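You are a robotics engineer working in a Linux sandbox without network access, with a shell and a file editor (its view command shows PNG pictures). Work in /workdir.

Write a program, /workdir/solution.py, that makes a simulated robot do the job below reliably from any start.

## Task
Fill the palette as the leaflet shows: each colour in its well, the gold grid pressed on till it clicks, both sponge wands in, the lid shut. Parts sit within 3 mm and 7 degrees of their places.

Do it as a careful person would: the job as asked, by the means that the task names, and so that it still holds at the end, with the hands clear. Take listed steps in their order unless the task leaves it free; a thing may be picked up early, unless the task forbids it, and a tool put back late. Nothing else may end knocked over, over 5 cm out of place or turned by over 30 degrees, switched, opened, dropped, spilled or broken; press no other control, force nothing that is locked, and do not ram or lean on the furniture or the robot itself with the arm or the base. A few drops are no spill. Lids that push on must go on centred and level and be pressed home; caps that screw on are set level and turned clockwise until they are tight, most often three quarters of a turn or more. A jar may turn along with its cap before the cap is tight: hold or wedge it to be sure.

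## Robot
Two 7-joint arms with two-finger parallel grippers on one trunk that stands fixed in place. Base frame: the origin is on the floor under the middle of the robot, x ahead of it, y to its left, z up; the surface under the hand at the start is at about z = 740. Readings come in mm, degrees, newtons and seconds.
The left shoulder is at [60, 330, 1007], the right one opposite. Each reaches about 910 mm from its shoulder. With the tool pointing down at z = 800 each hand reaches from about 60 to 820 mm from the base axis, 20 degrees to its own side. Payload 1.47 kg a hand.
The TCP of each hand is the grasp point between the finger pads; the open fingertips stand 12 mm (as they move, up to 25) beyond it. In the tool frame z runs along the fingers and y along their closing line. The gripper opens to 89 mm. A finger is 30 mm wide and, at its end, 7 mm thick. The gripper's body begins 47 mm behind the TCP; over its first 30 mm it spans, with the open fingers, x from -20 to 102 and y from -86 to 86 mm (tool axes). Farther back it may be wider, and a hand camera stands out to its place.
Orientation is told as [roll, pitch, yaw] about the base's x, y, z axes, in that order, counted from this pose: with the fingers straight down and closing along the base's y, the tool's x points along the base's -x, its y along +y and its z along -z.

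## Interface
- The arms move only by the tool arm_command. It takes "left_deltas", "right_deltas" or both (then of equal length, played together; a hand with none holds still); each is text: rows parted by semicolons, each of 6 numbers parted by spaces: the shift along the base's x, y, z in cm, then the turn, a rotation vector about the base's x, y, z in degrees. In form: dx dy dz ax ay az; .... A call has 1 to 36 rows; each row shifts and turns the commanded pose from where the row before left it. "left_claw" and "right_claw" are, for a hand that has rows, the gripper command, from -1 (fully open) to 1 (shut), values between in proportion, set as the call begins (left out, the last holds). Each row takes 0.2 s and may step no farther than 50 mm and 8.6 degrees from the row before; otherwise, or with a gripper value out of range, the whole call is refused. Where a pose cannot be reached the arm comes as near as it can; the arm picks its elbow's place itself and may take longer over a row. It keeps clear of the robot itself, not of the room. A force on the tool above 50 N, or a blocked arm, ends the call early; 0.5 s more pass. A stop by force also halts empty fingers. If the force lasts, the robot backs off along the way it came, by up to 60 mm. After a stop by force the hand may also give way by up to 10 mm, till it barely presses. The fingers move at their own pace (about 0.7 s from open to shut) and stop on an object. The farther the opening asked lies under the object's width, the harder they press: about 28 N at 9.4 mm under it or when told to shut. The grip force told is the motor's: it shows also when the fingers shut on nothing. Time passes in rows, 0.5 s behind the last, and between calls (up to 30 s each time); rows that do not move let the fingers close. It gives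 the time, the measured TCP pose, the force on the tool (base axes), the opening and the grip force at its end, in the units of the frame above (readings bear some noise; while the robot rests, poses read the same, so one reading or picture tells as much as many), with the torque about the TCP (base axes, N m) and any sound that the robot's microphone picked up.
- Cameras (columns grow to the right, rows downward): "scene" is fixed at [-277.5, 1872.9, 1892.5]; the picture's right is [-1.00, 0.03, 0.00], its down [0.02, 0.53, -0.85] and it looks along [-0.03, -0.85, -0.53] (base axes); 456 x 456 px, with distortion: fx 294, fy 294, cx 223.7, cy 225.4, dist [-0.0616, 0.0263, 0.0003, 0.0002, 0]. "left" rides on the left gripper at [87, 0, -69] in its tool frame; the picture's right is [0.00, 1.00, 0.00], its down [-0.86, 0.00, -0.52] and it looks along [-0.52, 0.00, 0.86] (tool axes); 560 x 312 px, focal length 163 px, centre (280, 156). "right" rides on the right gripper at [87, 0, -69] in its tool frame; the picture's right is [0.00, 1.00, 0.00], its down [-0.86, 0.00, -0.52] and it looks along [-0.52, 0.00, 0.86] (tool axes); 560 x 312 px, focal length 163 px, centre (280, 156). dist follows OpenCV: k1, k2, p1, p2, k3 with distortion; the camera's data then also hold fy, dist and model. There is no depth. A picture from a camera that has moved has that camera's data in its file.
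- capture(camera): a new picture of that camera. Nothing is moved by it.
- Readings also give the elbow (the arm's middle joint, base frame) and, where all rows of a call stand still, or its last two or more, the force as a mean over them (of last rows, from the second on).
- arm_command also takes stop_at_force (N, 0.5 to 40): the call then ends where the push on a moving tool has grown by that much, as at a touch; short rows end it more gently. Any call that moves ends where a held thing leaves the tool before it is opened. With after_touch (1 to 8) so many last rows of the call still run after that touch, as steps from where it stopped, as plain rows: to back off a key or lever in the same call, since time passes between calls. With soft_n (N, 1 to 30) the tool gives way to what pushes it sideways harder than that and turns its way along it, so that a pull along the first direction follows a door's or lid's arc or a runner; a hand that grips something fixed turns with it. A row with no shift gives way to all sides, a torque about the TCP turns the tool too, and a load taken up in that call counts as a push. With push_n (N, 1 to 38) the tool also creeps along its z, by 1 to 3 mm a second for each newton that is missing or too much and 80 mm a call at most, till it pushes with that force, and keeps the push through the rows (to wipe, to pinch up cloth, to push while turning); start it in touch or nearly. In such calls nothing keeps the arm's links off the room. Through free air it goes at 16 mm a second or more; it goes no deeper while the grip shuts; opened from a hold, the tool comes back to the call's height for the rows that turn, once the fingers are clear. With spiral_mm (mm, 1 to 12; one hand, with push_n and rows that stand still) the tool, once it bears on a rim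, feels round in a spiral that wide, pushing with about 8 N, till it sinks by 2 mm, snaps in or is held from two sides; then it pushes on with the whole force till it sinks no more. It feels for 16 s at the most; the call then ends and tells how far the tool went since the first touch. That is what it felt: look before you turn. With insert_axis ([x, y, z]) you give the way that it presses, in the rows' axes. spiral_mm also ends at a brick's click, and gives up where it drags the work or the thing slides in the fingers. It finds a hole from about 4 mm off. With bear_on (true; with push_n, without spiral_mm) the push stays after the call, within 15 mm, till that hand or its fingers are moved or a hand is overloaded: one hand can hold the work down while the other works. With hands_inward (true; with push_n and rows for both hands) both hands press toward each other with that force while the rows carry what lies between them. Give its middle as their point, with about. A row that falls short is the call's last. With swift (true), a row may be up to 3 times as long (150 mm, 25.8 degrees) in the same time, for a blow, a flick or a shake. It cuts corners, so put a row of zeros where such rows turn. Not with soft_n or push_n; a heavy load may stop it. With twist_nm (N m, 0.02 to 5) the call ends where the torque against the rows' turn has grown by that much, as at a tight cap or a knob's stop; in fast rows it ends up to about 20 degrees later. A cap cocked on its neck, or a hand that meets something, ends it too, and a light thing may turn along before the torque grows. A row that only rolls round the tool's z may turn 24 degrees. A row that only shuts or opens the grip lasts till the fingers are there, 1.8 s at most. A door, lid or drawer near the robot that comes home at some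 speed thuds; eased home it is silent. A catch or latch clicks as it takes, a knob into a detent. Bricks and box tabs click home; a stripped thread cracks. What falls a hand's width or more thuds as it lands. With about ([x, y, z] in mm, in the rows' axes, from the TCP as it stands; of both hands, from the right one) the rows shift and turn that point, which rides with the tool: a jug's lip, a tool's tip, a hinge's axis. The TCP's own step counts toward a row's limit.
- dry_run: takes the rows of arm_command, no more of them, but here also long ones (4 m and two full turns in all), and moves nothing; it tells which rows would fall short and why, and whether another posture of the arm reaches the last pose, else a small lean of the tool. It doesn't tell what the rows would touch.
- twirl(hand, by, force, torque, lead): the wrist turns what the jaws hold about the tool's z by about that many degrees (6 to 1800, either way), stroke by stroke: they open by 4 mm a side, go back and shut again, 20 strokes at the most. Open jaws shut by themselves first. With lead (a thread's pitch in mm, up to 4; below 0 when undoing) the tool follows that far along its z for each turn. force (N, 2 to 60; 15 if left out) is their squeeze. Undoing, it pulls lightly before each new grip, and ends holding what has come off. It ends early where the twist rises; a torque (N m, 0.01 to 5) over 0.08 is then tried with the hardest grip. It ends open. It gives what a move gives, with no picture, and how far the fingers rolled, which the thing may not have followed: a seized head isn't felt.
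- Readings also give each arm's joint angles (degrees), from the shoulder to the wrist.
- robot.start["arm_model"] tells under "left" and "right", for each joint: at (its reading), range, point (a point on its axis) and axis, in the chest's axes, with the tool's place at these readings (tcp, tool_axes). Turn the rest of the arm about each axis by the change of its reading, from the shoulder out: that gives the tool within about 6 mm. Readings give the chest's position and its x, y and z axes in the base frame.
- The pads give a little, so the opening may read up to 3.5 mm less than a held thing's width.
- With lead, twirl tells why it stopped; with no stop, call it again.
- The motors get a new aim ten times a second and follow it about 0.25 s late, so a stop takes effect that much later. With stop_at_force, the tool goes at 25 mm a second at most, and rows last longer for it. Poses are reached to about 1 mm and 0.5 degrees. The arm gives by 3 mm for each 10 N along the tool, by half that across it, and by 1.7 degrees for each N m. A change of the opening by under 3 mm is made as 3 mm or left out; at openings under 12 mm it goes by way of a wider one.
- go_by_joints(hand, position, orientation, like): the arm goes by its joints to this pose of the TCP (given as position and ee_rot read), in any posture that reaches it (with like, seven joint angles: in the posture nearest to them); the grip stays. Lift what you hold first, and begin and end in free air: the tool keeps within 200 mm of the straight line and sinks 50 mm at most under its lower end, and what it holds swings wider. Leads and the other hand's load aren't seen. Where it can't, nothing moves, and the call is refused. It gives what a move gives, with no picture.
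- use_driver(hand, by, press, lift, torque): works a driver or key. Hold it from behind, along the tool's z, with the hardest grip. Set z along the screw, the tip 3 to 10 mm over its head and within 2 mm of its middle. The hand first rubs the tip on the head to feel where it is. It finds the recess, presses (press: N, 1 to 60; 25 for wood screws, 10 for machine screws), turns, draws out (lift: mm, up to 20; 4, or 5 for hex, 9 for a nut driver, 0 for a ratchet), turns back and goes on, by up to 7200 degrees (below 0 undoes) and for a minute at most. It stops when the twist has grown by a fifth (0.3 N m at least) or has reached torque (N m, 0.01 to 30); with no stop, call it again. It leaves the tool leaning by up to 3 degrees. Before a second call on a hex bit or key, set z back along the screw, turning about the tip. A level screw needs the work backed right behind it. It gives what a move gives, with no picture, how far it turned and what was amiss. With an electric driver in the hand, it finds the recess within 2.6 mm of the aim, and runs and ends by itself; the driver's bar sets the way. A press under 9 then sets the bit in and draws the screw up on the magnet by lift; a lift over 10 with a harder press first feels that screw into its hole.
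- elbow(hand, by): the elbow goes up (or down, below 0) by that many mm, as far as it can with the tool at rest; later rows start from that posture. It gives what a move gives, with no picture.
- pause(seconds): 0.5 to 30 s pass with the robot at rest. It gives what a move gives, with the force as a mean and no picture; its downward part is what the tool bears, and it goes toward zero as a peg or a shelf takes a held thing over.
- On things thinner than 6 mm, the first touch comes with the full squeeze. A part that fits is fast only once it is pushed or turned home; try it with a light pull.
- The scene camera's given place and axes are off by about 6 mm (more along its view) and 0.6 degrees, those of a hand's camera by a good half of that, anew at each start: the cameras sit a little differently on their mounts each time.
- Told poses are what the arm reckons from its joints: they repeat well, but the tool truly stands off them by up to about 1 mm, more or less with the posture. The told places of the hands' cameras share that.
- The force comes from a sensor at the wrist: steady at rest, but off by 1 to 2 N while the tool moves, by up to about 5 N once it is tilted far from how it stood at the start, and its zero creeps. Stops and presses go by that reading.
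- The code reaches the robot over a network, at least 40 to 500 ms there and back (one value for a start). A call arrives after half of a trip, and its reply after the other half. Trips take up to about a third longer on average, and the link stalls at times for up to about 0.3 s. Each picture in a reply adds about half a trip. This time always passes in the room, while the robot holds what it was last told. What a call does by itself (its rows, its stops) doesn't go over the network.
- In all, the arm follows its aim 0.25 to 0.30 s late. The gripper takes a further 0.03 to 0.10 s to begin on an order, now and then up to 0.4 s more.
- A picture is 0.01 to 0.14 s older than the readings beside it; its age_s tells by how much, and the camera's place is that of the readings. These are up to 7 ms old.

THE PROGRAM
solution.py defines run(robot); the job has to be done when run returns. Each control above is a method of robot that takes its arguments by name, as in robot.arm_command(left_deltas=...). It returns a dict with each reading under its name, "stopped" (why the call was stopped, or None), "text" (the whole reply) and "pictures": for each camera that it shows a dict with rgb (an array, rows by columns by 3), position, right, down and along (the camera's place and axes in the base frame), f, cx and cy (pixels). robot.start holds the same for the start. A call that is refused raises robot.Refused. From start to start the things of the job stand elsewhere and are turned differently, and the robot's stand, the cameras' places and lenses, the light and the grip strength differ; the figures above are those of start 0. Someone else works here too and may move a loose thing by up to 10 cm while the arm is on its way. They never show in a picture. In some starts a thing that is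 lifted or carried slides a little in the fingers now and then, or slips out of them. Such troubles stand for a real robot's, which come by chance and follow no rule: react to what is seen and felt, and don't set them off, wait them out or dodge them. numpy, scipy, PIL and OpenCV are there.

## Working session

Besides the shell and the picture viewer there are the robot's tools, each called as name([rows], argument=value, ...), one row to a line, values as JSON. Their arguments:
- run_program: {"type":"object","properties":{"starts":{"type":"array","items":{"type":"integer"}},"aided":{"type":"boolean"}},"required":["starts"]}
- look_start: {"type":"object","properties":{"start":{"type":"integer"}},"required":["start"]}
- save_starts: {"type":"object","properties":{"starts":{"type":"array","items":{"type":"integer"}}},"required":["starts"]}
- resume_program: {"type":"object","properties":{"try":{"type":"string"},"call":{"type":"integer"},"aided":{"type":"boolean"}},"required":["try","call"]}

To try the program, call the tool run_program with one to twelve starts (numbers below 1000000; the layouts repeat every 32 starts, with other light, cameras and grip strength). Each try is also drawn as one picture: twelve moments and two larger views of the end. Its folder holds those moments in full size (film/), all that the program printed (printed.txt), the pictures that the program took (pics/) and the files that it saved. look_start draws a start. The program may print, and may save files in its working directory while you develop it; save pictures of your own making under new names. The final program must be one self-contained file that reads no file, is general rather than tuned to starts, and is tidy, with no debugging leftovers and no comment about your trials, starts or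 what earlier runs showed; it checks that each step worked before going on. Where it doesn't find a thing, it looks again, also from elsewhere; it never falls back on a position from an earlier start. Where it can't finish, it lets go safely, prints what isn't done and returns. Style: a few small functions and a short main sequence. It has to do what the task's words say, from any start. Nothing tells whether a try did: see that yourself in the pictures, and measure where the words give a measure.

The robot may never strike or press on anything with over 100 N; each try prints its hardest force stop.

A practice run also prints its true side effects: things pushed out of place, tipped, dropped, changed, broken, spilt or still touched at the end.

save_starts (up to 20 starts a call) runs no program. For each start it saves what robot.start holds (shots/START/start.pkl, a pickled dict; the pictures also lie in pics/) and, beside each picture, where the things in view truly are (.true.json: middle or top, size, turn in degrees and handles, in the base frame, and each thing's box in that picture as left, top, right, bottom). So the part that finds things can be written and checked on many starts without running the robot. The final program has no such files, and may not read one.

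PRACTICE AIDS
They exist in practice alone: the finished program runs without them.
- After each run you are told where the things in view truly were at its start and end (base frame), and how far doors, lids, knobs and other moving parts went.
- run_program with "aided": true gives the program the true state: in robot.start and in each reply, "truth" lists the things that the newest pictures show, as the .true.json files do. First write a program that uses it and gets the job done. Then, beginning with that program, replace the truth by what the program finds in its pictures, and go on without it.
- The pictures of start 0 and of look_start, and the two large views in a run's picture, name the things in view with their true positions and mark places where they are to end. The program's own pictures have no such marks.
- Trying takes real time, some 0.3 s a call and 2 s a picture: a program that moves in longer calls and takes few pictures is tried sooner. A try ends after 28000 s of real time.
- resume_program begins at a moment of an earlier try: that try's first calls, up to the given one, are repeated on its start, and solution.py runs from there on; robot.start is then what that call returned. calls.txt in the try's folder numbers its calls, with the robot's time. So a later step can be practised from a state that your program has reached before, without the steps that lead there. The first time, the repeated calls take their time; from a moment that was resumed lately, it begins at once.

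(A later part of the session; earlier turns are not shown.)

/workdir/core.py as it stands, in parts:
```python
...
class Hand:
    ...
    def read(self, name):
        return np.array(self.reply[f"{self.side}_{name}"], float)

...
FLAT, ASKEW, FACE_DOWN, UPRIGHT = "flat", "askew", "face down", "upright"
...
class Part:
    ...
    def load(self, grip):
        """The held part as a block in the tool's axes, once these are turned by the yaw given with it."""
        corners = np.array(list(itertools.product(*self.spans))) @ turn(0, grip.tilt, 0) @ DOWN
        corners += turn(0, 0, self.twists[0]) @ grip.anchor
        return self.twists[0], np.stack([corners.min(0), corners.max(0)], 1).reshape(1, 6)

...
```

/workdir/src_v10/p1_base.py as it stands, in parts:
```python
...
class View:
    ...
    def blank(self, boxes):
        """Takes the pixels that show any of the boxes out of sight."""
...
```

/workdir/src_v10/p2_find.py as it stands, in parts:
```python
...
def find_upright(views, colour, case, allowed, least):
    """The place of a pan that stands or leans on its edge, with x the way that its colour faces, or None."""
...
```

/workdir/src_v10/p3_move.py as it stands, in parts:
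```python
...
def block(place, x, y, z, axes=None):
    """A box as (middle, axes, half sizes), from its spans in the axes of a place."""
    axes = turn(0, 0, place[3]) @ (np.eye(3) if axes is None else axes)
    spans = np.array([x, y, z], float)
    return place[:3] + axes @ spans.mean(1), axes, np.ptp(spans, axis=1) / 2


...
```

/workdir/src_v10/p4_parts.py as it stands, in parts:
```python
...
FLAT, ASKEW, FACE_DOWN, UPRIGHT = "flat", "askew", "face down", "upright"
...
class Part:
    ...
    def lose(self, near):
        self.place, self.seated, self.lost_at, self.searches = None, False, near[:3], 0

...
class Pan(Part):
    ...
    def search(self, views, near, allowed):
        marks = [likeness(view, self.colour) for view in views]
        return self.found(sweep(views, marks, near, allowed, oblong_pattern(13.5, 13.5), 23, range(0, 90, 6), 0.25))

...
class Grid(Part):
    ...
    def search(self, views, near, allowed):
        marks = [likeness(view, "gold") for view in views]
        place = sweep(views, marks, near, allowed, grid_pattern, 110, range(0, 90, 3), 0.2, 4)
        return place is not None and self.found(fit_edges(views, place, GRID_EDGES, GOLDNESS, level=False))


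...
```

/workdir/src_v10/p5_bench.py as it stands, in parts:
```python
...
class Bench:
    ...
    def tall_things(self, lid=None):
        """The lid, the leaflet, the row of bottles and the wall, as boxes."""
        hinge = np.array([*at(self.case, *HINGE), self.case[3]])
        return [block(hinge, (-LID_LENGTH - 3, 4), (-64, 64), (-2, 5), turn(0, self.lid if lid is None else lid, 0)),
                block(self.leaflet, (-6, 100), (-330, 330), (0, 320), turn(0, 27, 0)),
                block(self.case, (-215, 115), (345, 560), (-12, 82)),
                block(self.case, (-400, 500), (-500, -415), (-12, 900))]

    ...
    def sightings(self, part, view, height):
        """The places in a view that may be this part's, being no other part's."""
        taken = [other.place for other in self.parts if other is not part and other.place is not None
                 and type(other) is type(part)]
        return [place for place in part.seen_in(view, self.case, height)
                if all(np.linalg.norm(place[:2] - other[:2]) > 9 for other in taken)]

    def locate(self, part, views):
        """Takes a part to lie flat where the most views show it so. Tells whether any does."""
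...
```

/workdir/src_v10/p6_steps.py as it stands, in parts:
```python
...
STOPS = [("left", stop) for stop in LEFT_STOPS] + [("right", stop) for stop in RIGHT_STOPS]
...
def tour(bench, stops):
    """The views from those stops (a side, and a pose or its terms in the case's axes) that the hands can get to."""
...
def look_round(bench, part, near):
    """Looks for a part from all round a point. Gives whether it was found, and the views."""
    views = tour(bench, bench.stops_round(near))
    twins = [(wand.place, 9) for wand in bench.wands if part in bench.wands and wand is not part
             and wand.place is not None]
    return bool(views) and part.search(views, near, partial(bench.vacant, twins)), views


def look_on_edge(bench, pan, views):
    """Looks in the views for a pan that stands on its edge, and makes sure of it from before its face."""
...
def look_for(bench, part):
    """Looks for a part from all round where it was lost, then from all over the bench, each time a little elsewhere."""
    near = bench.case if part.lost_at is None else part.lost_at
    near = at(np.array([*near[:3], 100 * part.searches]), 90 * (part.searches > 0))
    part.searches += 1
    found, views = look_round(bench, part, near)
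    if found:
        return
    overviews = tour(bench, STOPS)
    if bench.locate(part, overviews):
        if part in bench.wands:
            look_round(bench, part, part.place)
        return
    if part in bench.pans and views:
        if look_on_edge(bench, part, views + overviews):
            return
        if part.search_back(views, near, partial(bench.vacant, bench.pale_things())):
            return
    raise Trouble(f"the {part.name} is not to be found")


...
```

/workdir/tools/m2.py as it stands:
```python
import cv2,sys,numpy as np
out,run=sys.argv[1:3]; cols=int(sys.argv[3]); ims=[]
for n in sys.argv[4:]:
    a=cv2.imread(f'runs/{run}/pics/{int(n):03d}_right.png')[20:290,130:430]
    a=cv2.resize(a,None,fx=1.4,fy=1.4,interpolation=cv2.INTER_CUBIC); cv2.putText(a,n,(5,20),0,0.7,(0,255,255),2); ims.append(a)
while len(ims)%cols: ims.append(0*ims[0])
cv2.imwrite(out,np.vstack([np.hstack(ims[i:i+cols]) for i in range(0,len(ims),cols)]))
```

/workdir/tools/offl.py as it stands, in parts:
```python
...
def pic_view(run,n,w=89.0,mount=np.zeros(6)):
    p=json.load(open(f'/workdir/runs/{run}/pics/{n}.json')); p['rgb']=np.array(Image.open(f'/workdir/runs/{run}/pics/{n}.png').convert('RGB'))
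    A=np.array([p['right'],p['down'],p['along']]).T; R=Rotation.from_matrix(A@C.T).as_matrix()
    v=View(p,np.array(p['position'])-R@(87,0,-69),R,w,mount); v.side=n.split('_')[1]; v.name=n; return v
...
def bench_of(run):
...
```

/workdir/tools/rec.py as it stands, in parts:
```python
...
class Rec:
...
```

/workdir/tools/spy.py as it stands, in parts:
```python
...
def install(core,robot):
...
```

View /tmp/a.png

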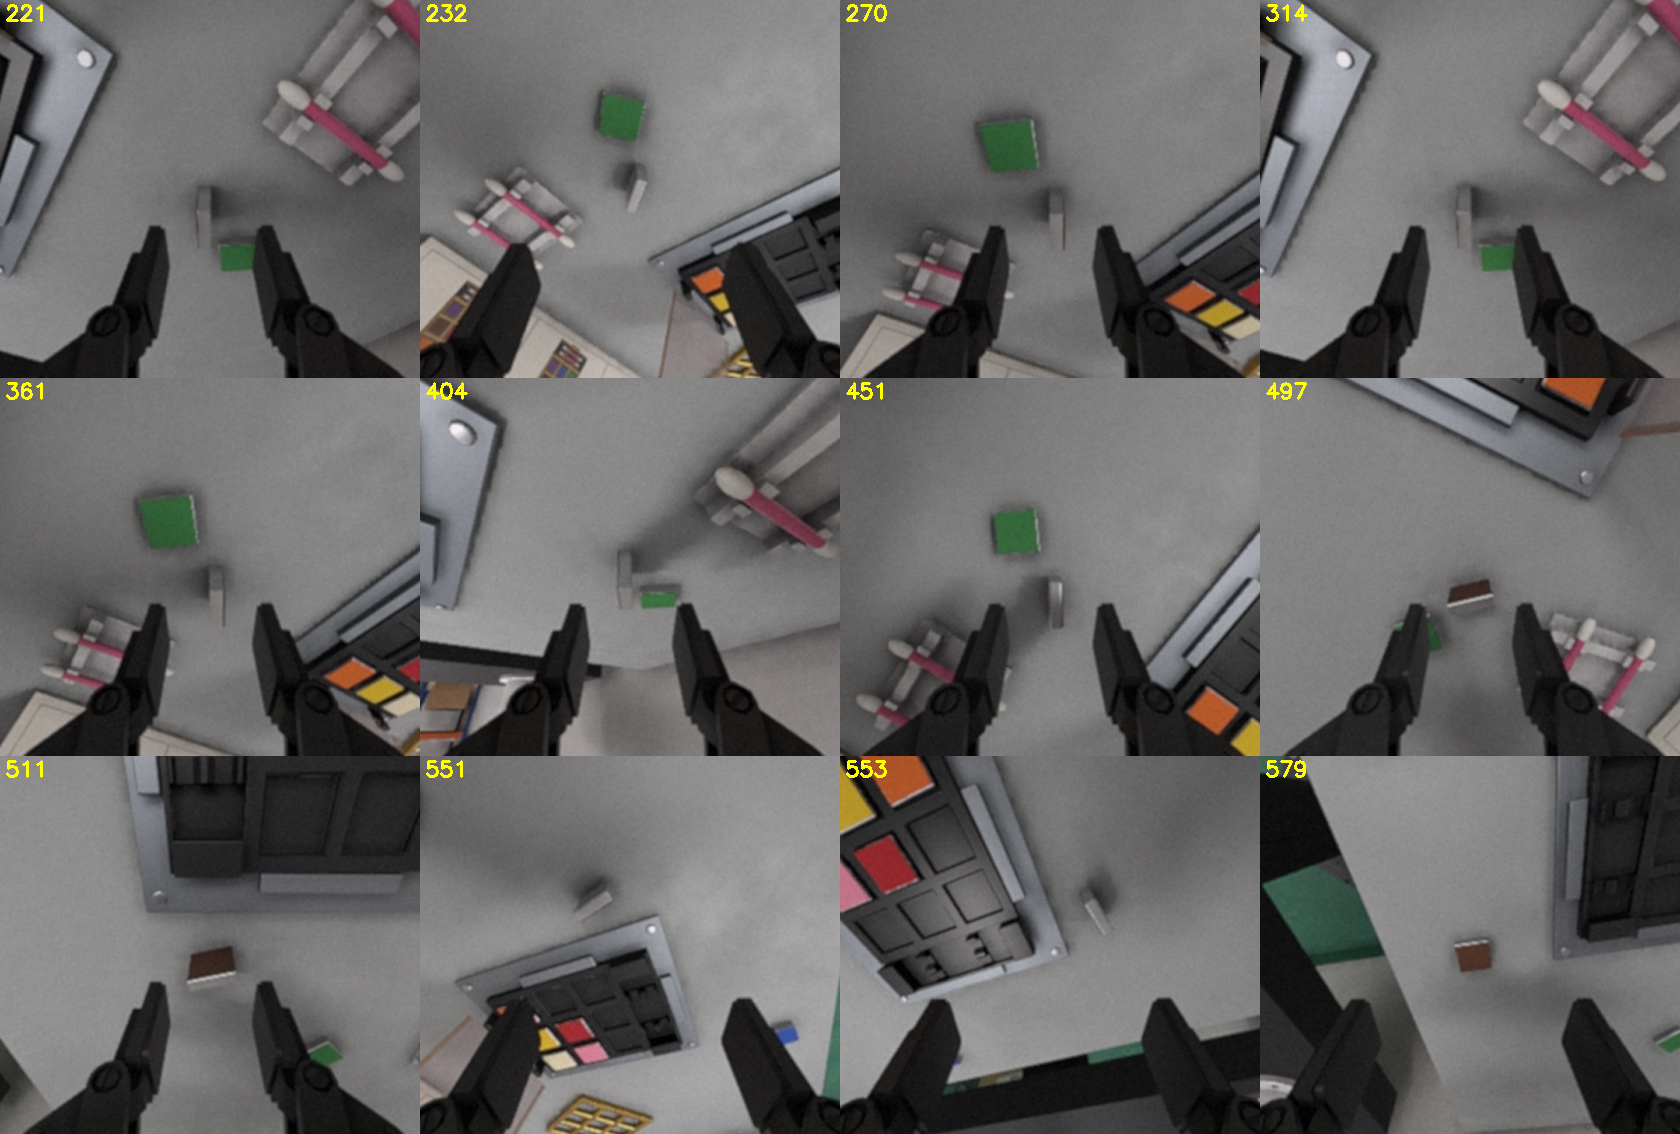

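```bash
cd /workdir && cat tools/offl.py; sed -n 1,166p src/p1_base.py | grep -n "class View" -A95; grep -n "^def find_upright" -A45 src/p2_find.py; grep -n "^def sweep" -A45 src/p2_find.py
```

```text
"""dev: views and a bench from the pictures saved by a plain run"""
from dv import *
import json,core
from PIL import Image
C=np.array([[0,1,0],[-0.8572,0,-0.5150],[-0.5150,0,0.8572]]).T
def pic_view(run,n,w=89.0,mount=np.zeros(6)):
    p=json.load(open(f'/workdir/runs/{run}/pics/{n}.json')); p['rgb']=np.array(Image.open(f'/workdir/runs/{run}/pics/{n}.png').convert('RGB'))
    A=np.array([p['right'],p['down'],p['along']]).T; R=Rotation.from_matrix(A@C.T).as_matrix()
    v=View(p,np.array(p['position'])-R@(87,0,-69),R,w,mount); v.side=n.split('_')[1]; v.name=n; return v
def names(run): return sorted(os.path.basename(f)[:-4] for f in glob.glob(f'/workdir/runs/{run}/pics/*.png') if 'scene' not in f)
class FakeRobot:
    class Refused(Exception): pass
    def __init__(s): s.start=pickle.load(open('/workdir/shots/0/start.pkl','rb'))
def bench_of(run):
    ns=[n for n in names(run) if not n.startswith('000')][:10]
    V=[pic_view(run,n) for n in ns]; rb=FakeRobot()
    hands={s:Hand(rb,s) for s in SHOULDERS}
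    b=Bench(hands,spot_case(V)); q=[[v for v in V if v.side==s] for s in hands]
    old=core.tour; core.tour=lambda *a:q.pop(0)
    try: survey(b)
    finally: core.tour=old
    b.active=hands['right']; return b
88:class View:
89-    """A picture of a hand's camera, with the geometry to measure in it."""
90-
91-    def __init__(self, picture, tcp, tool, opening, mount=np.zeros(6)):
92-        self.rgb = np.asarray(picture["rgb"], np.float32)
93-        self.told = np.array(picture["position"], float)
94-        self.told_axes = np.array([picture["right"], picture["down"], picture["along"]], float).T
95-        self.focal, self.middle = picture["f"], np.array([picture["cx"], picture["cy"]]) - 0.5
96-        self.tcp, self.tool, self.opening = tcp, tool, opening
97-        self.set_mount(mount)
98-        self.free = self.beside_hand()
99-        bench = self.bench_colour() + 8
100-        self.tone, self.ceiling = np.log((self.rgb + 8) / bench), np.log(255 / bench)
101-
102-    def set_mount(self, mount):
103-        """Corrects the camera's told place by a shift and a turn in its own axes."""
104-        self.eye = self.told + self.told_axes @ mount[:3]
105-        self.axes = self.told_axes @ turn(*mount[3:])
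106-
107-    def project(self, points):
108-        local = (points - self.eye) @ self.axes
109-        return self.middle + self.focal * local[..., :2] / np.maximum(local[..., 2:], 1e-3)
110-
111-    def lift(self, pixels, height):
112-        """Where the rays through pixels meet a level plane."""
113-        flat = (np.asarray(pixels, float) - self.middle) / self.focal
114-        rays = np.concatenate([flat, np.ones_like(flat[..., :1])], -1) @ self.axes.T
115-        return self.eye + rays * (height - self.eye[2]) / np.minimum(rays[..., 2:], -1e-3)
116-
117-    def beside_hand(self):
118-        """1 in the pixels that the hand does not hide, else 0."""
119-        free = np.ones(self.rgb.shape[:2], np.uint8)
120-        for block in hand_blocks(self.opening)[:11]:
121-            corners = np.array(list(itertools.product(*block.reshape(3, 2))))
122-            pixels = self.project(self.tcp + corners @ self.tool.T)
123-            cv2.fillConvexPoly(free, cv2.convexHull(pixels.round().astype(np.int32)), 0)
124-        return free
125-
126-    def rays(self):
127-        """For each pixel, the way from the camera to the bench."""
128-        return self.lift(np.stack(np.indices(self.free.shape)[::-1], -1), TABLE) - self.eye
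129-
130-    def blank(self, boxes):
131-        """Takes the pixels that show any of the boxes out of sight."""
132-        rays = self.rays()
133-        for middle, axes, half in boxes:
134-            faces = (middle - self.eye) @ axes + np.outer((-1, 1), half + 4)
135-            crossings = faces[:, None, None] / (rays @ axes + 1e-9)
136-            enter, leave = crossings.min(0).max(-1), crossings.max(0).min(-1)
137-            self.free[np.maximum(enter, 0) < np.minimum(leave, 1)] = 0
138-
139-    def bench_colour(self):
140-        """The colour of the bare bench: the commonest tint among the lighter pixels that show it."""
141-        near = (self.free > 0) & (np.linalg.norm(self.rays(), axis=-1) < 2.2 * (self.eye[2] - TABLE) + 60)
142-        colours = self.rgb[::3, ::3][near[::3, ::3]]
143-        colours = colours[colours.sum(1) > 0.6 * np.percentile(colours.sum(1), 80)]
144-        logs = np.log(colours + 8)
145-        tints = logs - logs.mean(1, keepdims=True)
146-        apart = np.linalg.norm(tints - np.median(tints, 0), axis=1)
147-        return np.median(colours[apart <= np.median(apart)], 0)
148-
149-    def sample(self, points, marks=None):
150-        """The tones (log colour against the bench's) or other marks at a mesh of points, and which are in sight."""
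151-        pixels = self.project(points).astype(np.float32)
152-        values = cv2.remap(self.tone if marks is None else np.float32(marks), pixels, None, cv2.INTER_LINEAR)
153-        seen = cv2.remap(self.free, pixels, None, cv2.INTER_NEAREST) > 0
154-        return values, seen & ((points - self.eye) @ self.axes[:, 2] > 5)
155-
156-    def dazzled_at(self, points):
157-        """Whether all of a mesh of points is so bright that its colour is lost."""
158-        tones, seen = self.sample(points)
159-        return bool(np.all(seen & ((tones - self.ceiling).mean(-1) > -0.05)))
160-
161-
162-def mesh(place, half_x, half_y, step):
163-    """Level points round a place, x along the rows' count and y along the columns'."""
164-    x, y = np.meshgrid(np.arange(-half_x, half_x + step / 2, step), np.arange(-half_y, half_y + step / 2, step),
165-                       indexing="ij")
166-    return place[:3] + np.stack([x, y, 0 * x], -1) @ turn(0, 0, place[3]).T
276:def find_upright(views, colour, case, allowed, least):
277-    """The place of a pan that stands or leans on its edge, with x the way that its colour faces, or None."""
278-    marks = [cv2.morphologyEx(np.clip(3 * likeness(view, colour, (0.0, 0.7)), -1, 1), cv2.MORPH_OPEN, np.ones((3, 3)))
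279-             for view in views]
280-    points = mesh(np.array([*at(case, -20, -30)[:2], TABLE + 20, 0]), 270, 400, 2.5)
281-    shown = sum(np.float32(merged([view], [own], points) > 0) for view, own in zip(views, marks))
282-    shown = cv2.GaussianBlur(shown, (0, 0), 2.5) * allowed(points)
283-    guesses = points[(shown == cv2.dilate(shown, np.ones((15, 15)))) & (shown > 0.6)]
284-    cover, face = max((fit_face(views, marks, guess) for guess in guesses), key=lambda fit: fit[0], default=(0, None))
285-    return np.array([*at(face, -PAN_HEIGHT / 2, 0, 14), face[3]]) if cover > least else None
286-
287-
288-def pinkness(tones):
289-    """About 1 on a wand's handle and 0 on grey, white and gold things."""
290-    return np.clip(np.exp(tones) @ (1.0, -1.9, 0.9) / 0.65, 0, 1)
291-
292-
293-def fit_wand(view, guess):
294-    """The place of the wand whose handle passes the guessed point, with its axis as the place's z, or None."""
295-    points = mesh(np.array([*guess[:3], 0]), 46, 46, 0.5)
296-    tones, seen = view.sample(points)
297-    offsets, pink = (points - guess[:3]) @ (1, 1j, 0), cv2.GaussianBlur(np.float32(pinkness(tones)), (0, 0), 1)
298-    best = np.where(np.abs(offsets) < 5, pink, 0)
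299-    patches = cv2.connectedComponents(np.uint8(pink > 0.5 * best.max()))[1]
300-    patch = patches == patches.flat[best.argmax()]
301-    middle = offsets[patch].mean()
302-    heading = np.exp(0.5j * np.angle(np.sum((offsets[patch] - middle) ** 2)))
303-    spokes = (offsets[patch] - middle) / heading
304-    length, width = 12 ** 0.5 * spokes.real.std(), 12 ** 0.5 * spokes.imag.std()
305-    if best.max() < 0.3 or not (47 < length < 62 and width < 12) or seen[patch].mean() < 0.97:
306-        return None
307-    slant = (guess[:3] - view.eye) @ (1, 1j, 0) / heading / (view.eye[2] - guess[2])
308-    middle -= (2.5 * slant.real + 1j * slant.imag) * heading
309-    return np.array([guess[0] + middle.real, guess[1] + middle.imag, guess[2], np.angle(heading, deg=True)])
310-
311-
312-def find_wands(view, case, height=TABLE + 15):
313-    alike = view.free & (unlikeness(cv2.GaussianBlur(view.tone, (0, 0), 0.6), SHADES["handle"], view.ceiling) < 0.16)
314-    _, _, sizes, middles = cv2.connectedComponentsWithStats(alike)
315-    found = []
316-    for guess in view.lift(middles[1:][sizes[1:, cv2.CC_STAT_AREA] > 12], height):
317-        place = fit_wand(view, guess) if on_bench(case, guess) and np.linalg.norm(guess - view.eye) < 420 else None
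318-        if place is not None and all(np.linalg.norm(place[:2] - other[:2]) > 4 for other in found):
319-            found.append(place)
320-    return found
321-
243:def sweep(views, marks, near, allowed, pattern, reach, yaws, least, rise=2):
244-    """The place round a point where a pattern fits best, at whichever height the views agree on it, or None."""
245-    meshes = (mesh(np.array([*near[:2], height, 0]), reach + 120, reach + 120, rise / 2)
246-              for height in np.arange(TABLE + 4, TABLE + 31, rise))
247-    fit, place = max((best_match(merged(views, marks, points), points, pattern, yaws, reach, allowed(points))
248-                      for points in meshes), key=lambda match: match[0])
249-    return place if fit > least else None
250-
251-
252-def face_cover(views, marks, faces):
253-    """For places of a pan's face (x, y, z of its middle, yaw, pitch): the marks that it covers in the views."""
254-    axes = Rotation.from_euler("yz", faces[:, [4, 3]], degrees=True).as_matrix()
255-    points = faces[:, None, :3] + mesh(np.zeros(4), 11, 11, 5.5).reshape(-1, 3)[:, :2] @ axes[..., 1:].swapaxes(1, 2)
256-    cover = 0
257-    for view, own in zip(views, marks):
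258-        values, seen = view.sample(points, own)
259-        rays = view.eye - faces[:, :3]
260-        cover += (values * seen).mean(1) * (200 * np.maximum(dot(axes[..., 0], rays), 0) / dot(rays, rays))[:, 0]
261-    return cover
262-
263-
264-def fit_face(views, marks, guess):
265-    """The cover and the place of the steep face that fits the marks round a guessed point best."""
266-    x, y = guess[:2, None] + np.arange(-15, 16, 5)
267-    faces = np.array(list(itertools.product(x, y, TABLE + np.arange(12, 34, 7), range(0, 360, 20), (0, -20, -40))))
268-    steps = np.array(list(itertools.product((-1, 0, 1), repeat=5))) * (2.5, 2.5, 3, 10, 10)
269-    for scale in (1, 1, 0.5, 0.5, 0.25):
270-        cover = face_cover(views, marks, faces)
271-        face = faces[cover.argmax()]
272-        faces = face + scale * steps
273-    return cover.max(), face
274-
275-
276-def find_upright(views, colour, case, allowed, least):
277-    """The place of a pan that stands or leans on its edge, with x the way that its colour faces, or None."""
278-    marks = [cv2.morphologyEx(np.clip(3 * likeness(view, colour, (0.0, 0.7)), -1, 1), cv2.MORPH_OPEN, np.ones((3, 3)))
279-             for view in views]
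280-    points = mesh(np.array([*at(case, -20, -30)[:2], TABLE + 20, 0]), 270, 400, 2.5)
281-    shown = sum(np.float32(merged([view], [own], points) > 0) for view, own in zip(views, marks))
282-    shown = cv2.GaussianBlur(shown, (0, 0), 2.5) * allowed(points)
283-    guesses = points[(shown == cv2.dilate(shown, np.ones((15, 15)))) & (shown > 0.6)]
284-    cover, face = max((fit_face(views, marks, guess) for guess in guesses), key=lambda fit: fit[0], default=(0, None))
285-    return np.array([*at(face, -PAN_HEIGHT / 2, 0, 14), face[3]]) if cover > least else None
286-
287-
288-def pinkness(tones):
```

```bash
cd /workdir/tools && cat > t91.py <<'EOF'
from offl import *
run='055_start2312'
b=bench_of(run); print(b.case.round(1))
pan=b.pans[5]; print(pan.name)
def V(ns): 
    out=[]
    for n in ns:
        side='left' if os.path.exists(f'/workdir/runs/{run}/pics/{n:03d}_left.png') else 'right'
        out.append(pic_view(run,f'{n:03d}_{side}',89.0,b.hands[side].mount))
    return out
for rnd,ov in (((63,65,68,70),(75,78,80,83,90,92,95,97,99,102)),((232,234,237,239),(242,245,247,249,255,258,260,262,264,266))):
    views=V(rnd); over=V(ov)
    near=np.mean([v.tcp for v in views],0); print('near',near.round())
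    pan.lose(near); pan.lie=FLAT
    print('search',pan.search(views,near,partial(b.vacant,[])),pan.place,pan.lie)
    pan.lose(near)
    print([(v.name,[p.round(1) for p in b.sightings(pan,v,pan.found_at)]) for v in over])
    print('locate',b.locate(pan,over),pan.place)
    allv=views+over
    for view in allv: view.blank([*b.tall_things()[1:], block(b.case, (-900, -250), (-900, 900), (-13, -11))])
    for least in (0.1,0.3,0.6,1.0): print(least,find_upright(allv,pan.colour,b.case,partial(b.vacant,[]),least))
EOF
python t91.py
```

```text
[ 5.346e+02 -7.000e+01  7.520e+02 -1.000e-01]
brown pan
near [ 523. -253.  840.]
search False None flat
[('075_left', []), ('078_left', []), ('080_left', []), ('083_left', []), ('090_right', []), ('092_right', []), ('095_right', [array([ 576.1, -241.1,  748. ,   37.3])]), ('097_right', []), ('099_right', []), ('102_right', [])]
locate True [ 576.05093612 -241.11337705  748.           37.28430313]
0.1 [ 574.60956441 -238.05746938  767.5         130.        ]
0.3 [ 574.60956441 -238.05746938  767.5         130.        ]
0.6 [ 574.60956441 -238.05746938  767.5         130.        ]
1.0 [ 574.60956441 -238.05746938  767.5         130.        ]
near [ 576. -240.  840.]
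search False None flat
[('242_left', []), ('245_left', []), ('247_left', []), ('249_left', []), ('255_right', []), ('258_right', []), ('260_right', [array([ 576.3, -241.1,  748. ,   36.1])]), ('262_right', []), ('264_right', []), ('266_right', [])]
locate True [ 576.26843683 -241.05510141  748.           36.12189042]
0.1 [ 573.35956441 -236.80746938  769.          130.        ]
0.3 [ 573.35956441 -236.80746938  769.          130.        ]
0.6 [ 573.35956441 -236.80746938  769.          130.        ]
1.0 [ 573.35956441 -236.80746938  769.          130.        ]
```

```bash
cd /workdir/tools && cat >> t91.py <<'EOF'
print('flat ones')
for col in ('green','blue','purple'):
    print(col,[least for least in (0.1,0.3,0.6,1.0,1.5,2,3) if find_upright(allv,col,b.case,partial(b.vacant,[]),least) is not None])
print('brown',[least for least in (0.1,0.3,0.6,1.0,1.5,2,3) if find_upright(allv,'brown',b.case,partial(b.vacant,[]),least) is not None])
EOF
python t91.py | tail -5
```

```text
flat ones
green [0.1, 0.3, 0.6, 1.0, 1.5, 2, 3]
blue [0.1, 0.3, 0.6, 1.0, 1.5, 2, 3]
purple [0.1, 0.3, 0.6, 1.0, 1.5]
brown [0.1, 0.3, 0.6, 1.0, 1.5]
```

```bash
cd /workdir && python - <<'EOF'
p='src/p6_steps.py'
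s=open(p).read()
old='''    """Looks for a part from all round where it was lost, then from all over the bench, each time a little elsewhere."""
'''
new='''    """Looks for a part from all round where it was lost, then from all over the bench, each time a little elsewhere.

    From afar, a pan on its edge may seem to lie flat; so that is doubted once the fingers have missed it.
    """
'''
assert old in s; s=s.replace(old,new)
old='''    overviews = tour(bench, STOPS)
    if bench.locate(part, overviews):
        if part in bench.wands:
            look_round(bench, part, part.place)
        return
'''
new='''    overviews, doubted = tour(bench, STOPS), part in bench.pans and part.lie == ASKEW
    if bench.locate(part, overviews):
        if part in bench.wands:
            look_round(bench, part, part.place)
        elif doubted:
            look_on_edge(bench, part, views + overviews)
        return
'''
assert old in s; s=s.replace(old,new)
open(p,'w').write(s)
EOF
python tools/dv.py; awk 'length>120' core.py; cat tools/edgesol.py; grep -n "" runs/055_start2312/calls.txt | sed -n '215,232p'
```

```text
import sys,time; sys.path[:0]=['/workdir','/workdir/tools']
import core, numpy as np
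from rec import Rec
import spy
from core import at,TABLE,for_arm,Trouble,Grip,at_fingertips,UPRIGHT,FACE_DOWN,FLAT,HOVER
class Slab(core.Pan):
    squeeze,width,release,approach=0.0,8.0,20.0,30.0
    def grips(s): return [Grip(at_fingertips(8,12.0),t) for t in(90,270)]
    def fills(s,w,g): return 4<w<11
def run(robot):
    robot=Rec(robot); spy.install(core,robot)
    rng=np.random.default_rng(int(abs(robot.start['right_position'][0])*10+abs(robot.start['left_position'][1])*1000)+int(robot.start['pictures']['left']['rgb'][100,100].sum()))
    move=core.move; done=[]; chosen=set(rng.choice(9,3,replace=False))
    def stage(bench,part):
        core.swing_lid(bench,core.LID_OPEN); part.lie=FACE_DOWN; bench.wanted=part
        try:
            for k in range(3):
                hand,grip,goal=core.take(bench,part)
                if grip is not None: break
                core.lay_aside(bench,hand)
            core.set_down(bench,hand,grip,goal)
        finally: part.lie=FLAT
        place=np.array([*goal[:2],TABLE+28,hand.aim[3]+180]); part.place,part.lie=place,UPRIGHT
        mode=rng.choice(['bench','faces','sides','hinge','hinge','hinge','hinge sides']); core.print('MODE',mode,part.name,place.round())
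        if mode!='bench':
            old=part.__class__,part.least_width
            if 'sides' not in mode: part.__class__,part.least_width=Slab,3.0
            try:
                hand,_,_=core.take(bench,part); grip=hand.load[1]
                for k in range(200):
                    x,y=(rng.uniform(28,50),rng.uniform(-50,50)) if 'hinge' in mode else (rng.uniform(-85,50),rng.uniform(-52,52))
                    place=np.array([*at(bench.case,x,y,28+8*(x<-58)),rng.uniform(0,360)])
                    if any(p.seated and np.abs(p.place[:2]-place[:2]).max()<26 for p in bench.pans) and k<150: continue
                    g=grip._replace(roll=0.0)
                    if bench.workable(hand,part,place,[g],bench.tall_things(),[]) and bench.way(hand,g.pose(hand.side,place,HOVER)) is not None: break
                bench.fly(hand,g.pose(hand.side,place,HOVER)); hand.touch(g.pose(hand.side,place,-8.0)); core.release(hand,g,place)
                core.print('STAGED',part.name,place.round(),'rel',round(x),round(y))
            finally: part.__class__,part.least_width=old
        part.lie=FLAT; part.place=place+(*rng.uniform(-40,40,2),0,0)
        raise Trouble('staged')
    def m2(bench,part,homeward=True):
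        if part in bench.pans and bench.pans.index(part) in chosen and part not in done and part.lie==FLAT and not bench.hidden(part):
            done.append(part); stage(bench,part)
        return move(bench,part,homeward)
    core.move=m2
    core.fit_grid=lambda b:True
    adv=core.advance; extra=rng.integers(3); core.print('CHOSEN',chosen,extra)
    core.advance=lambda b,p:adv(b,p) if b.pans.index(p) in chosen or b.pans.index(p)==extra else True
    core.lay_wands=core.shut_lid=lambda b:True
    core.run(robot)
215:215 441.5 s arm_command
216:216 443.3 s go_by_joints
217:217 445.7 s arm_command
218:218 446.0 s capture
219:219 449.5 s arm_command
220:220 449.9 s capture
221:221 453.3 s arm_command
222:222 453.9 s capture
223:223 457.4 s arm_command
224:224 457.7 s capture
225:225 460.1 s arm_command
226:226 460.5 s capture
227:227 462.5 s arm_command
228:228 462.9 s capture
229:229 472.1 s arm_command
230:230 475.8 s arm_command
231:231 476.1 s capture
232:232 477.9 s arm_command
```

```bash
cd /workdir && paste <(grep capture runs/055_start2312/calls.txt | head -30) <(ls runs/055_start2312/pics/*.png | sed 's/.*\///' | grep -v '^000' | head -30); python tools/m2.py /tmp/a.png 055_start2312 4 37 42 45 63 102 106 108 120; cp core.py solution.py
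```

```text
4 6.7 s capture	005_left.png
6 12.5 s capture	008_left.png
8 16.3 s capture	010_left.png
10 20.3 s capture	013_left.png
16 36.2 s capture	021_right.png
18 39.9 s capture	024_right.png
20 43.7 s capture	026_right.png
22 47.4 s capture	029_right.png
24 50.2 s capture	031_right.png
26 52.6 s capture	034_right.png
28 67.0 s capture	037_right.png
32 77.9 s capture	042_right.png
34 82.7 s capture	045_right.png
48 111.4 s capture	063_right.png
50 115.4 s capture	065_right.png
52 119.6 s capture	068_right.png
54 123.5 s capture	070_right.png
58 137.3 s capture	075_left.png
60 143.1 s capture	078_left.png
62 146.8 s capture	080_left.png
64 150.7 s capture	083_left.png
70 165.2 s capture	090_right.png
72 169.0 s capture	092_right.png
74 172.7 s capture	095_right.png
76 176.5 s capture	097_right.png
78 179.3 s capture	099_right.png
80 184.6 s capture	102_right.png
83 194.3 s capture	106_right.png
85 199.2 s capture	108_right.png
95 217.3 s capture	120_right.png
```

View /tmp/a.png

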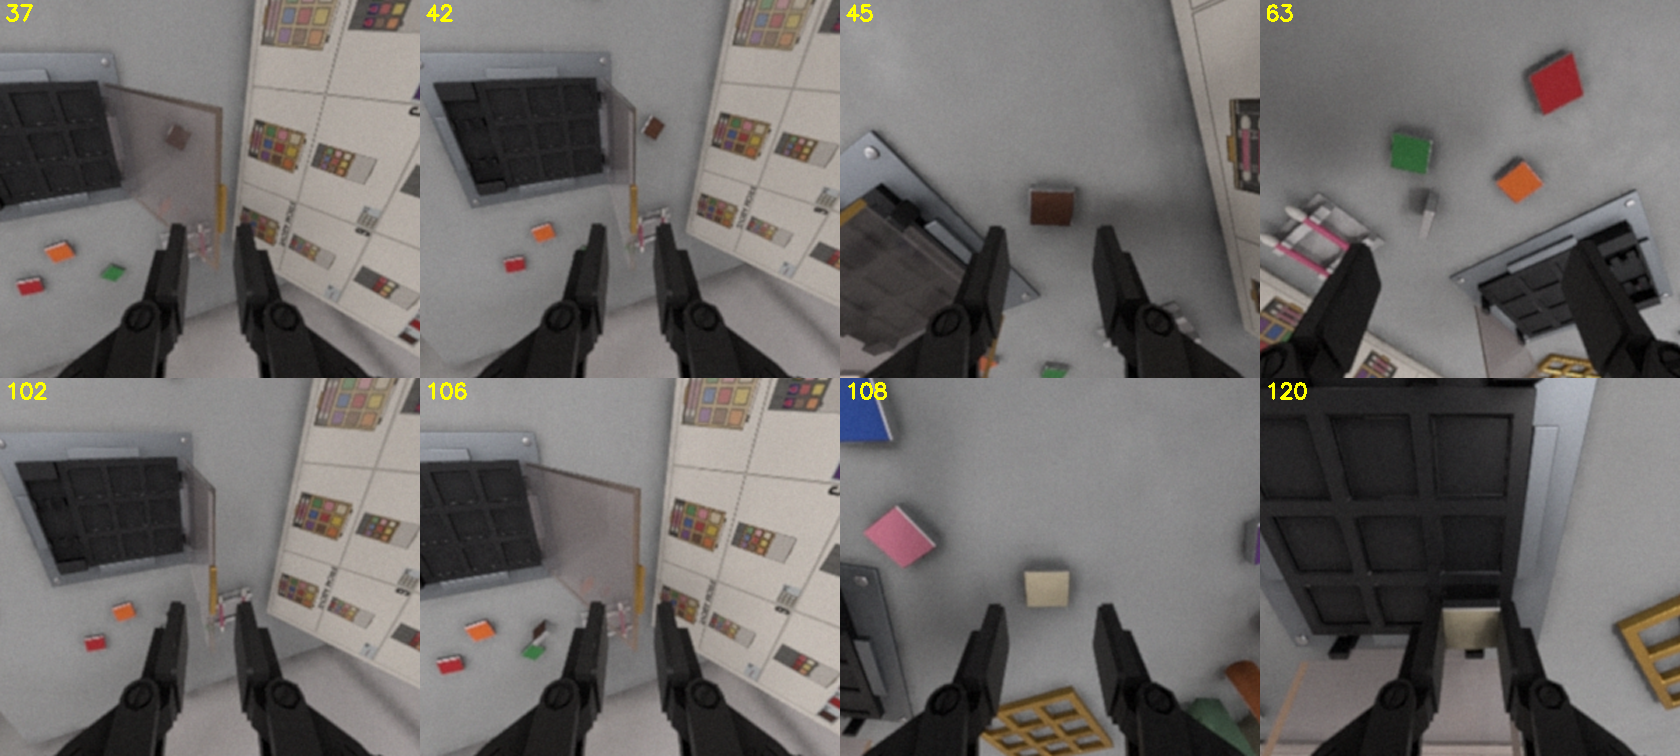

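```bash
cd /workdir && cat tools/rec.py | head -50; cat tools/devsol.py; ls shots | head -3; cat > tools/ressol.py <<'EOF'
import sys,pickle; sys.path[:0]=['/workdir','/workdir/tools']
import core, numpy as np
from rec import Rec
import spy
class Wrap:
    def __init__(s,r):
        s._r=r; st=dict(r.start); old=pickle.load(open('/workdir/shots/2312/start.pkl','rb'))
        st.update(r.arm_command(right_deltas="0 0 4 0 0 0;0 0 4 0 0 0;0 0 4 0 0 0;0 0 4 0 0 0;0 -4 4 0 0 0;0 -4 0 0 0 0;0 -4 0 0 0 0;0 0 0 0 0 0",right_claw=-1))
        st['pictures']={c:r.capture(camera=c)['pictures'][c] for c in('left','right')}
        st['arm_model']=old['arm_model']; s.start=st
    def __getattr__(s,n): return getattr(s._r,n)
def run(robot):
    robot=Rec(Wrap(robot)); spy.install(core,robot)
    core.run(robot)
EOF
cp tools/ressol.py solution.py
```

```text
"""dev proxy: logs every call, pickles replies for offline replay; can replay the first calls of a log"""
import pickle,time,numpy as np
class Rec:
    def __init__(s,robot,name='log.pkl',replay=None,upto=0):
        s._r=robot; s.Refused=robot.Refused; s.f=open(name,'wb'); s.n=0; s.t=open('trace.txt','w')
        s.old=load(f'/workdir/runs/{replay}/log.pkl')[:upto+1] if replay else []
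        s.start=s.old[0][2] if replay else robot.start; s.upto=upto; s.last=None
        pickle.dump(('start',{},s.start),s.f)
    def __getattr__(s,k):
        def call(**a):
            if s.n<s.upto:
                k0,a0,r=s.old[s.n+1]
                assert k0==k,(s.n+1,k0,k)
            else: r=getattr(s._r,k)(**a)
            s.n+=1; s.last=r
            pickle.dump((k,a,r),s.f); s.f.flush()
            h=a.get('hand') or a.get('camera') or ('left' if 'left_deltas' in a else 'right')
            if h+'_position' in r:
                n=len(a.get(h+'_deltas','').split(';'))
                o=' '.join(f"{x.replace('stop_at_force','saf').split('_')[-1]}={round(y,2)}" for x,y in a.items() if isinstance(y,(int,float)))
                c=lambda v:str(v).replace(' ','')
                print(s.n,k[:3],h[0],n,o,r['clock'],c(r[h+'_position']),c(r[h+'_ee_rot']),'F'+c(r[h+'_contact_force']),'w',r[h+'_grip_width'],(r['stopped'] or '').replace('stopped in row','STOP')[:70],r.get('heard',''),'| J'+c([round(v) for v in r[h+'_joint angles']]),file=s.t,flush=True)
            else: print(s.n,k,h,r.get('text','')[:200].replace('\n',' '),file=s.t,flush=True)
            return r
        return call
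def load(f):
    out=[]
    with open(f,'rb') as h:
        while True:
            try: out.append(pickle.load(h))
            except (EOFError,pickle.UnpicklingError): return out
import sys,time; sys.path[:0]=['/workdir','/workdir/tools']
import core, numpy as np
from rec import Rec
import spy
def run(robot):
    robot=Rec(robot); spy.install(core,robot)
    core.run(robot)
0
1
10
```

save_starts(starts=[2312])

```text
shots/2312: start.pkl, pics/000_scene.true.json, pics/000_right.true.json, pics/000_left.true.json
```

resume_program(try="055_start2312", call=85)

```text
start 2312: the program crashed; ended at 200 s after 1 calls; force stops 0; side effects: none; picture: runs/057_start2312/film.png
truly, at the start (base frame, mm): cream colour pan middle [418.0, 121.0, 744.0], turned -169.0 degrees; yellow colour pan middle [335.0, -174.0, 744.0], turned -32.0 degrees; orange colour pan middle [501.0, -217.0, 744.0], turned -171.0 degrees; pink colour pan middle [399.0, 35.0, 744.0], turned -47.0 degrees; red colour pan middle [449.0, -266.0, 744.0], turned -6.0 degrees; brown colour pan middle [675.0, -77.0, 744.0], turned 146.0 degrees; green colour pan middle [555.0, -283.0, 744.0], turned 42.0 degrees; blue colour pan middle [340.0, 23.0, 744.0], turned 102.0 degrees; purple colour pan middle [360.0, 242.0, 744.0], turned 32.0 degrees; sponge wand middle [656.0, -263.0, 755.0], turned -175.0 degrees; sponge wand middle [700.0, -260.0, 755.0], turned -175.0 degrees; gold grid middle [611.0, 150.0, 744.0], turned -54.0 degrees; palette lid middle [631.0, -70.0, 839.0], turned to 112.0 degrees (shut 0.0, open 112.0); palette case middle [522.0, -70.0, 754.0], turned -90.0 degrees; serum bottle middle [476.0, 300.0, 778.0], turned -84.0 degrees; cream jar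 middle [411.0, 300.0, 760.0], turned -84.0 degrees
truly, at the end (base frame, mm): cream colour pan middle [418.0, 121.0, 744.0], turned -169.0 degrees; yellow colour pan middle [335.0, -174.0, 744.0], turned -32.0 degrees; orange colour pan middle [501.0, -217.0, 744.0], turned -171.0 degrees; pink colour pan middle [399.0, 35.0, 744.0], turned -47.0 degrees; red colour pan middle [449.0, -266.0, 744.0], turned -6.0 degrees; brown colour pan middle [574.0, -237.0, 754.0], turned 128.0 degrees; green colour pan middle [555.0, -283.0, 744.0], turned 42.0 degrees; blue colour pan middle [340.0, 23.0, 744.0], turned 102.0 degrees; purple colour pan middle [360.0, 242.0, 744.0], turned 32.0 degrees; sponge wand middle [656.0, -263.0, 755.0], turned -175.0 degrees; sponge wand middle [700.0, -260.0, 755.0], turned -175.0 degrees; gold grid middle [611.0, 150.0, 744.0], turned -54.0 degrees; cream jar middle [411.0, 300.0, 760.0], turned -84.0 degrees; serum bottle middle [476.0, 300.0, 778.0], turned -84.0 degrees; balm stick middle [346.0, 300.0, 771.0], turned -84.0 degrees; soap carton middle [546.0, 300.0, 765.0], turned -84.0 degrees
truly, parts that move: palette lid turns from 0 (shut) to 112 (open) degrees: 112 at the start, 80.9 to 112 on the way, 110.9 at the end
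Traceback (most recent call last):
  File "solution.py", line 13, in run
    robot=Rec(Wrap(robot)); spy.install(core,robot)
              ~~~~^^^^^^^
  File "solution.py", line 8, in __init__
    st.update(r.arm_command(right_deltas="0 0 4 0 0 0;0 0 4 0 0 0;0 0 4 0 0 0;0 0 4 0 0 0;0 -4 4 0 0 0;0 -4 0 0 0 0;0 -4 0 0 0 0;0 0 0 0 0 0",right_claw=-1))
              ~~~~~~~~~~~~~^^^^^^^^^^^^^^^^^^^^^^^^^^^^^^^^^^^^^^^^^^^^^^^^^^^^^^^^^^^^^^^^^^^^^^^^^^^^^^^^^^^^^^^^^^^^^^^^^^^^^^^^^^^^^^^^^^^^^^^^^^^^^^^^^
Refused: row 5 steps farther than a row can; nothing moved
```

```bash
cd /workdir && sed -i 's/0 -4 4 0 0 0/0 -3 3 0 0 0/' tools/ressol.py && cp tools/ressol.py solution.py
```

```text
(no output)
```

resume_program(try="055_start2312", call=85)

```text
start 2312: the program ran to its end; ended at 1228 s after 491 calls; force stops 0; side effects: none; picture: runs/058_start2312/film.png
truly, at the start (base frame, mm): cream colour pan middle [418.0, 121.0, 744.0], turned -169.0 degrees; yellow colour pan middle [335.0, -174.0, 744.0], turned -32.0 degrees; orange colour pan middle [501.0, -217.0, 744.0], turned -171.0 degrees; pink colour pan middle [399.0, 35.0, 744.0], turned -47.0 degrees; red colour pan middle [449.0, -266.0, 744.0], turned -6.0 degrees; brown colour pan middle [675.0, -77.0, 744.0], turned 146.0 degrees; green colour pan middle [555.0, -283.0, 744.0], turned 42.0 degrees; blue colour pan middle [340.0, 23.0, 744.0], turned 102.0 degrees; purple colour pan middle [360.0, 242.0, 744.0], turned 32.0 degrees; sponge wand middle [656.0, -263.0, 755.0], turned -175.0 degrees; sponge wand middle [700.0, -260.0, 755.0], turned -175.0 degrees; gold grid middle [611.0, 150.0, 744.0], turned -54.0 degrees; palette lid middle [631.0, -70.0, 839.0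], turned to 112.0 degrees (shut 0.0, open 112.0); palette case middle [522.0, -70.0, 754.0], turned -90.0 degrees; serum bottle middle [476.0, 300.0, 778.0], turned -84.0 degrees; cream jar middle [411.0, 300.0, 760.0], turned -84.0 degrees
truly, at the end (base frame, mm): cream colour pan middle [574.0, -31.0, 752.0], turned -180.0 degrees; yellow colour pan middle [574.0, -69.0, 752.0], turned 0.0 degrees; orange colour pan middle [574.0, -107.0, 752.0], turned 0.0 degrees; pink colour pan middle [536.0, -31.0, 752.0], turned 0.0 degrees; red colour pan middle [536.0, -70.0, 752.0], turned 0.0 degrees; brown colour pan middle [536.0, -107.0, 752.0], turned 89.0 degrees; green colour pan middle [498.0, -31.0, 752.0], turned 90.0 degrees; blue colour pan middle [498.0, -69.0, 752.0], turned 90.0 degrees; purple colour pan middle [498.0, -108.0, 752.0], turned 0.0 degrees; sponge wand middle [466.0, -71.0, 754.0], turned -180.0 degrees; sponge wand middle [451.0, -70.0, 754.0], turned 179.0 degrees; gold grid middle [537.0, -69.0, 756.0], turned -90.0 degrees; palette lid middle [519.0, -70.0, 762.0], turned to -0.0 degrees (shut 0.0, open 112.0); palette case middle [523.0, -69.0, 754.0], turned -90.0 degrees; balm stick middle [346.0, 300.0, 771.0], turned -84.0 degrees; applicator rest middle [678.0, -262.0, 748.0], turned -85.0 degrees
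truly, parts that move: palette lid turns from 0 (shut) to 112 (open) degrees: 112 at the start, -0 to 112 on the way, -0 at the end
[79] the right hand was stopped in row 10 (right hand): the held thing left the tool
[100] the right hand was stopped in row 3 (right hand): the held thing left the tool
[187] the brown pan is not where it was
[231] the fingers missed the brown pan
```

```bash
cd /workdir && rm -rf src_v11 && cp -r src src_v11 && cp core.py candidate_v11.py && cp core.py solution.py && (python -m pyflakes solution.py 2>&1 | head); python - <<'EOF'
import ast,re
s=open('solution.py').read(); t=ast.parse(s)
defs=[n.name for n in ast.walk(t) if isinstance(n,(ast.FunctionDef,ast.ClassDef))]
print([d for d in defs if len(re.findall(r'\b'+d+r'\b',s))<2])
consts=[x.id for n in t.body if isinstance(n,ast.Assign) for tt in n.targets for x in ast.walk(tt) if isinstance(x,ast.Name)]
print([d for d in consts if len(re.findall(r'\b'+d+r'\b',s))<2])
EOF
grep -n "#" solution.py; grep -niE "truth|pickle|open\(|debug|trial|todo" solution.py
```

```text
python3.13: No module named pyflakes
[]
[]
38:# ---- Geometry and cameras ----
169:# ---- Finding things in pictures ----
214:# The pans' tones in the leaflet's order: row by row from the hinge, each row from left to right.
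534:# ---- Moving the arms ----
810:# ---- The parts ----
999:# ---- The bench ----
1244:# ---- The steps of the job ----
```

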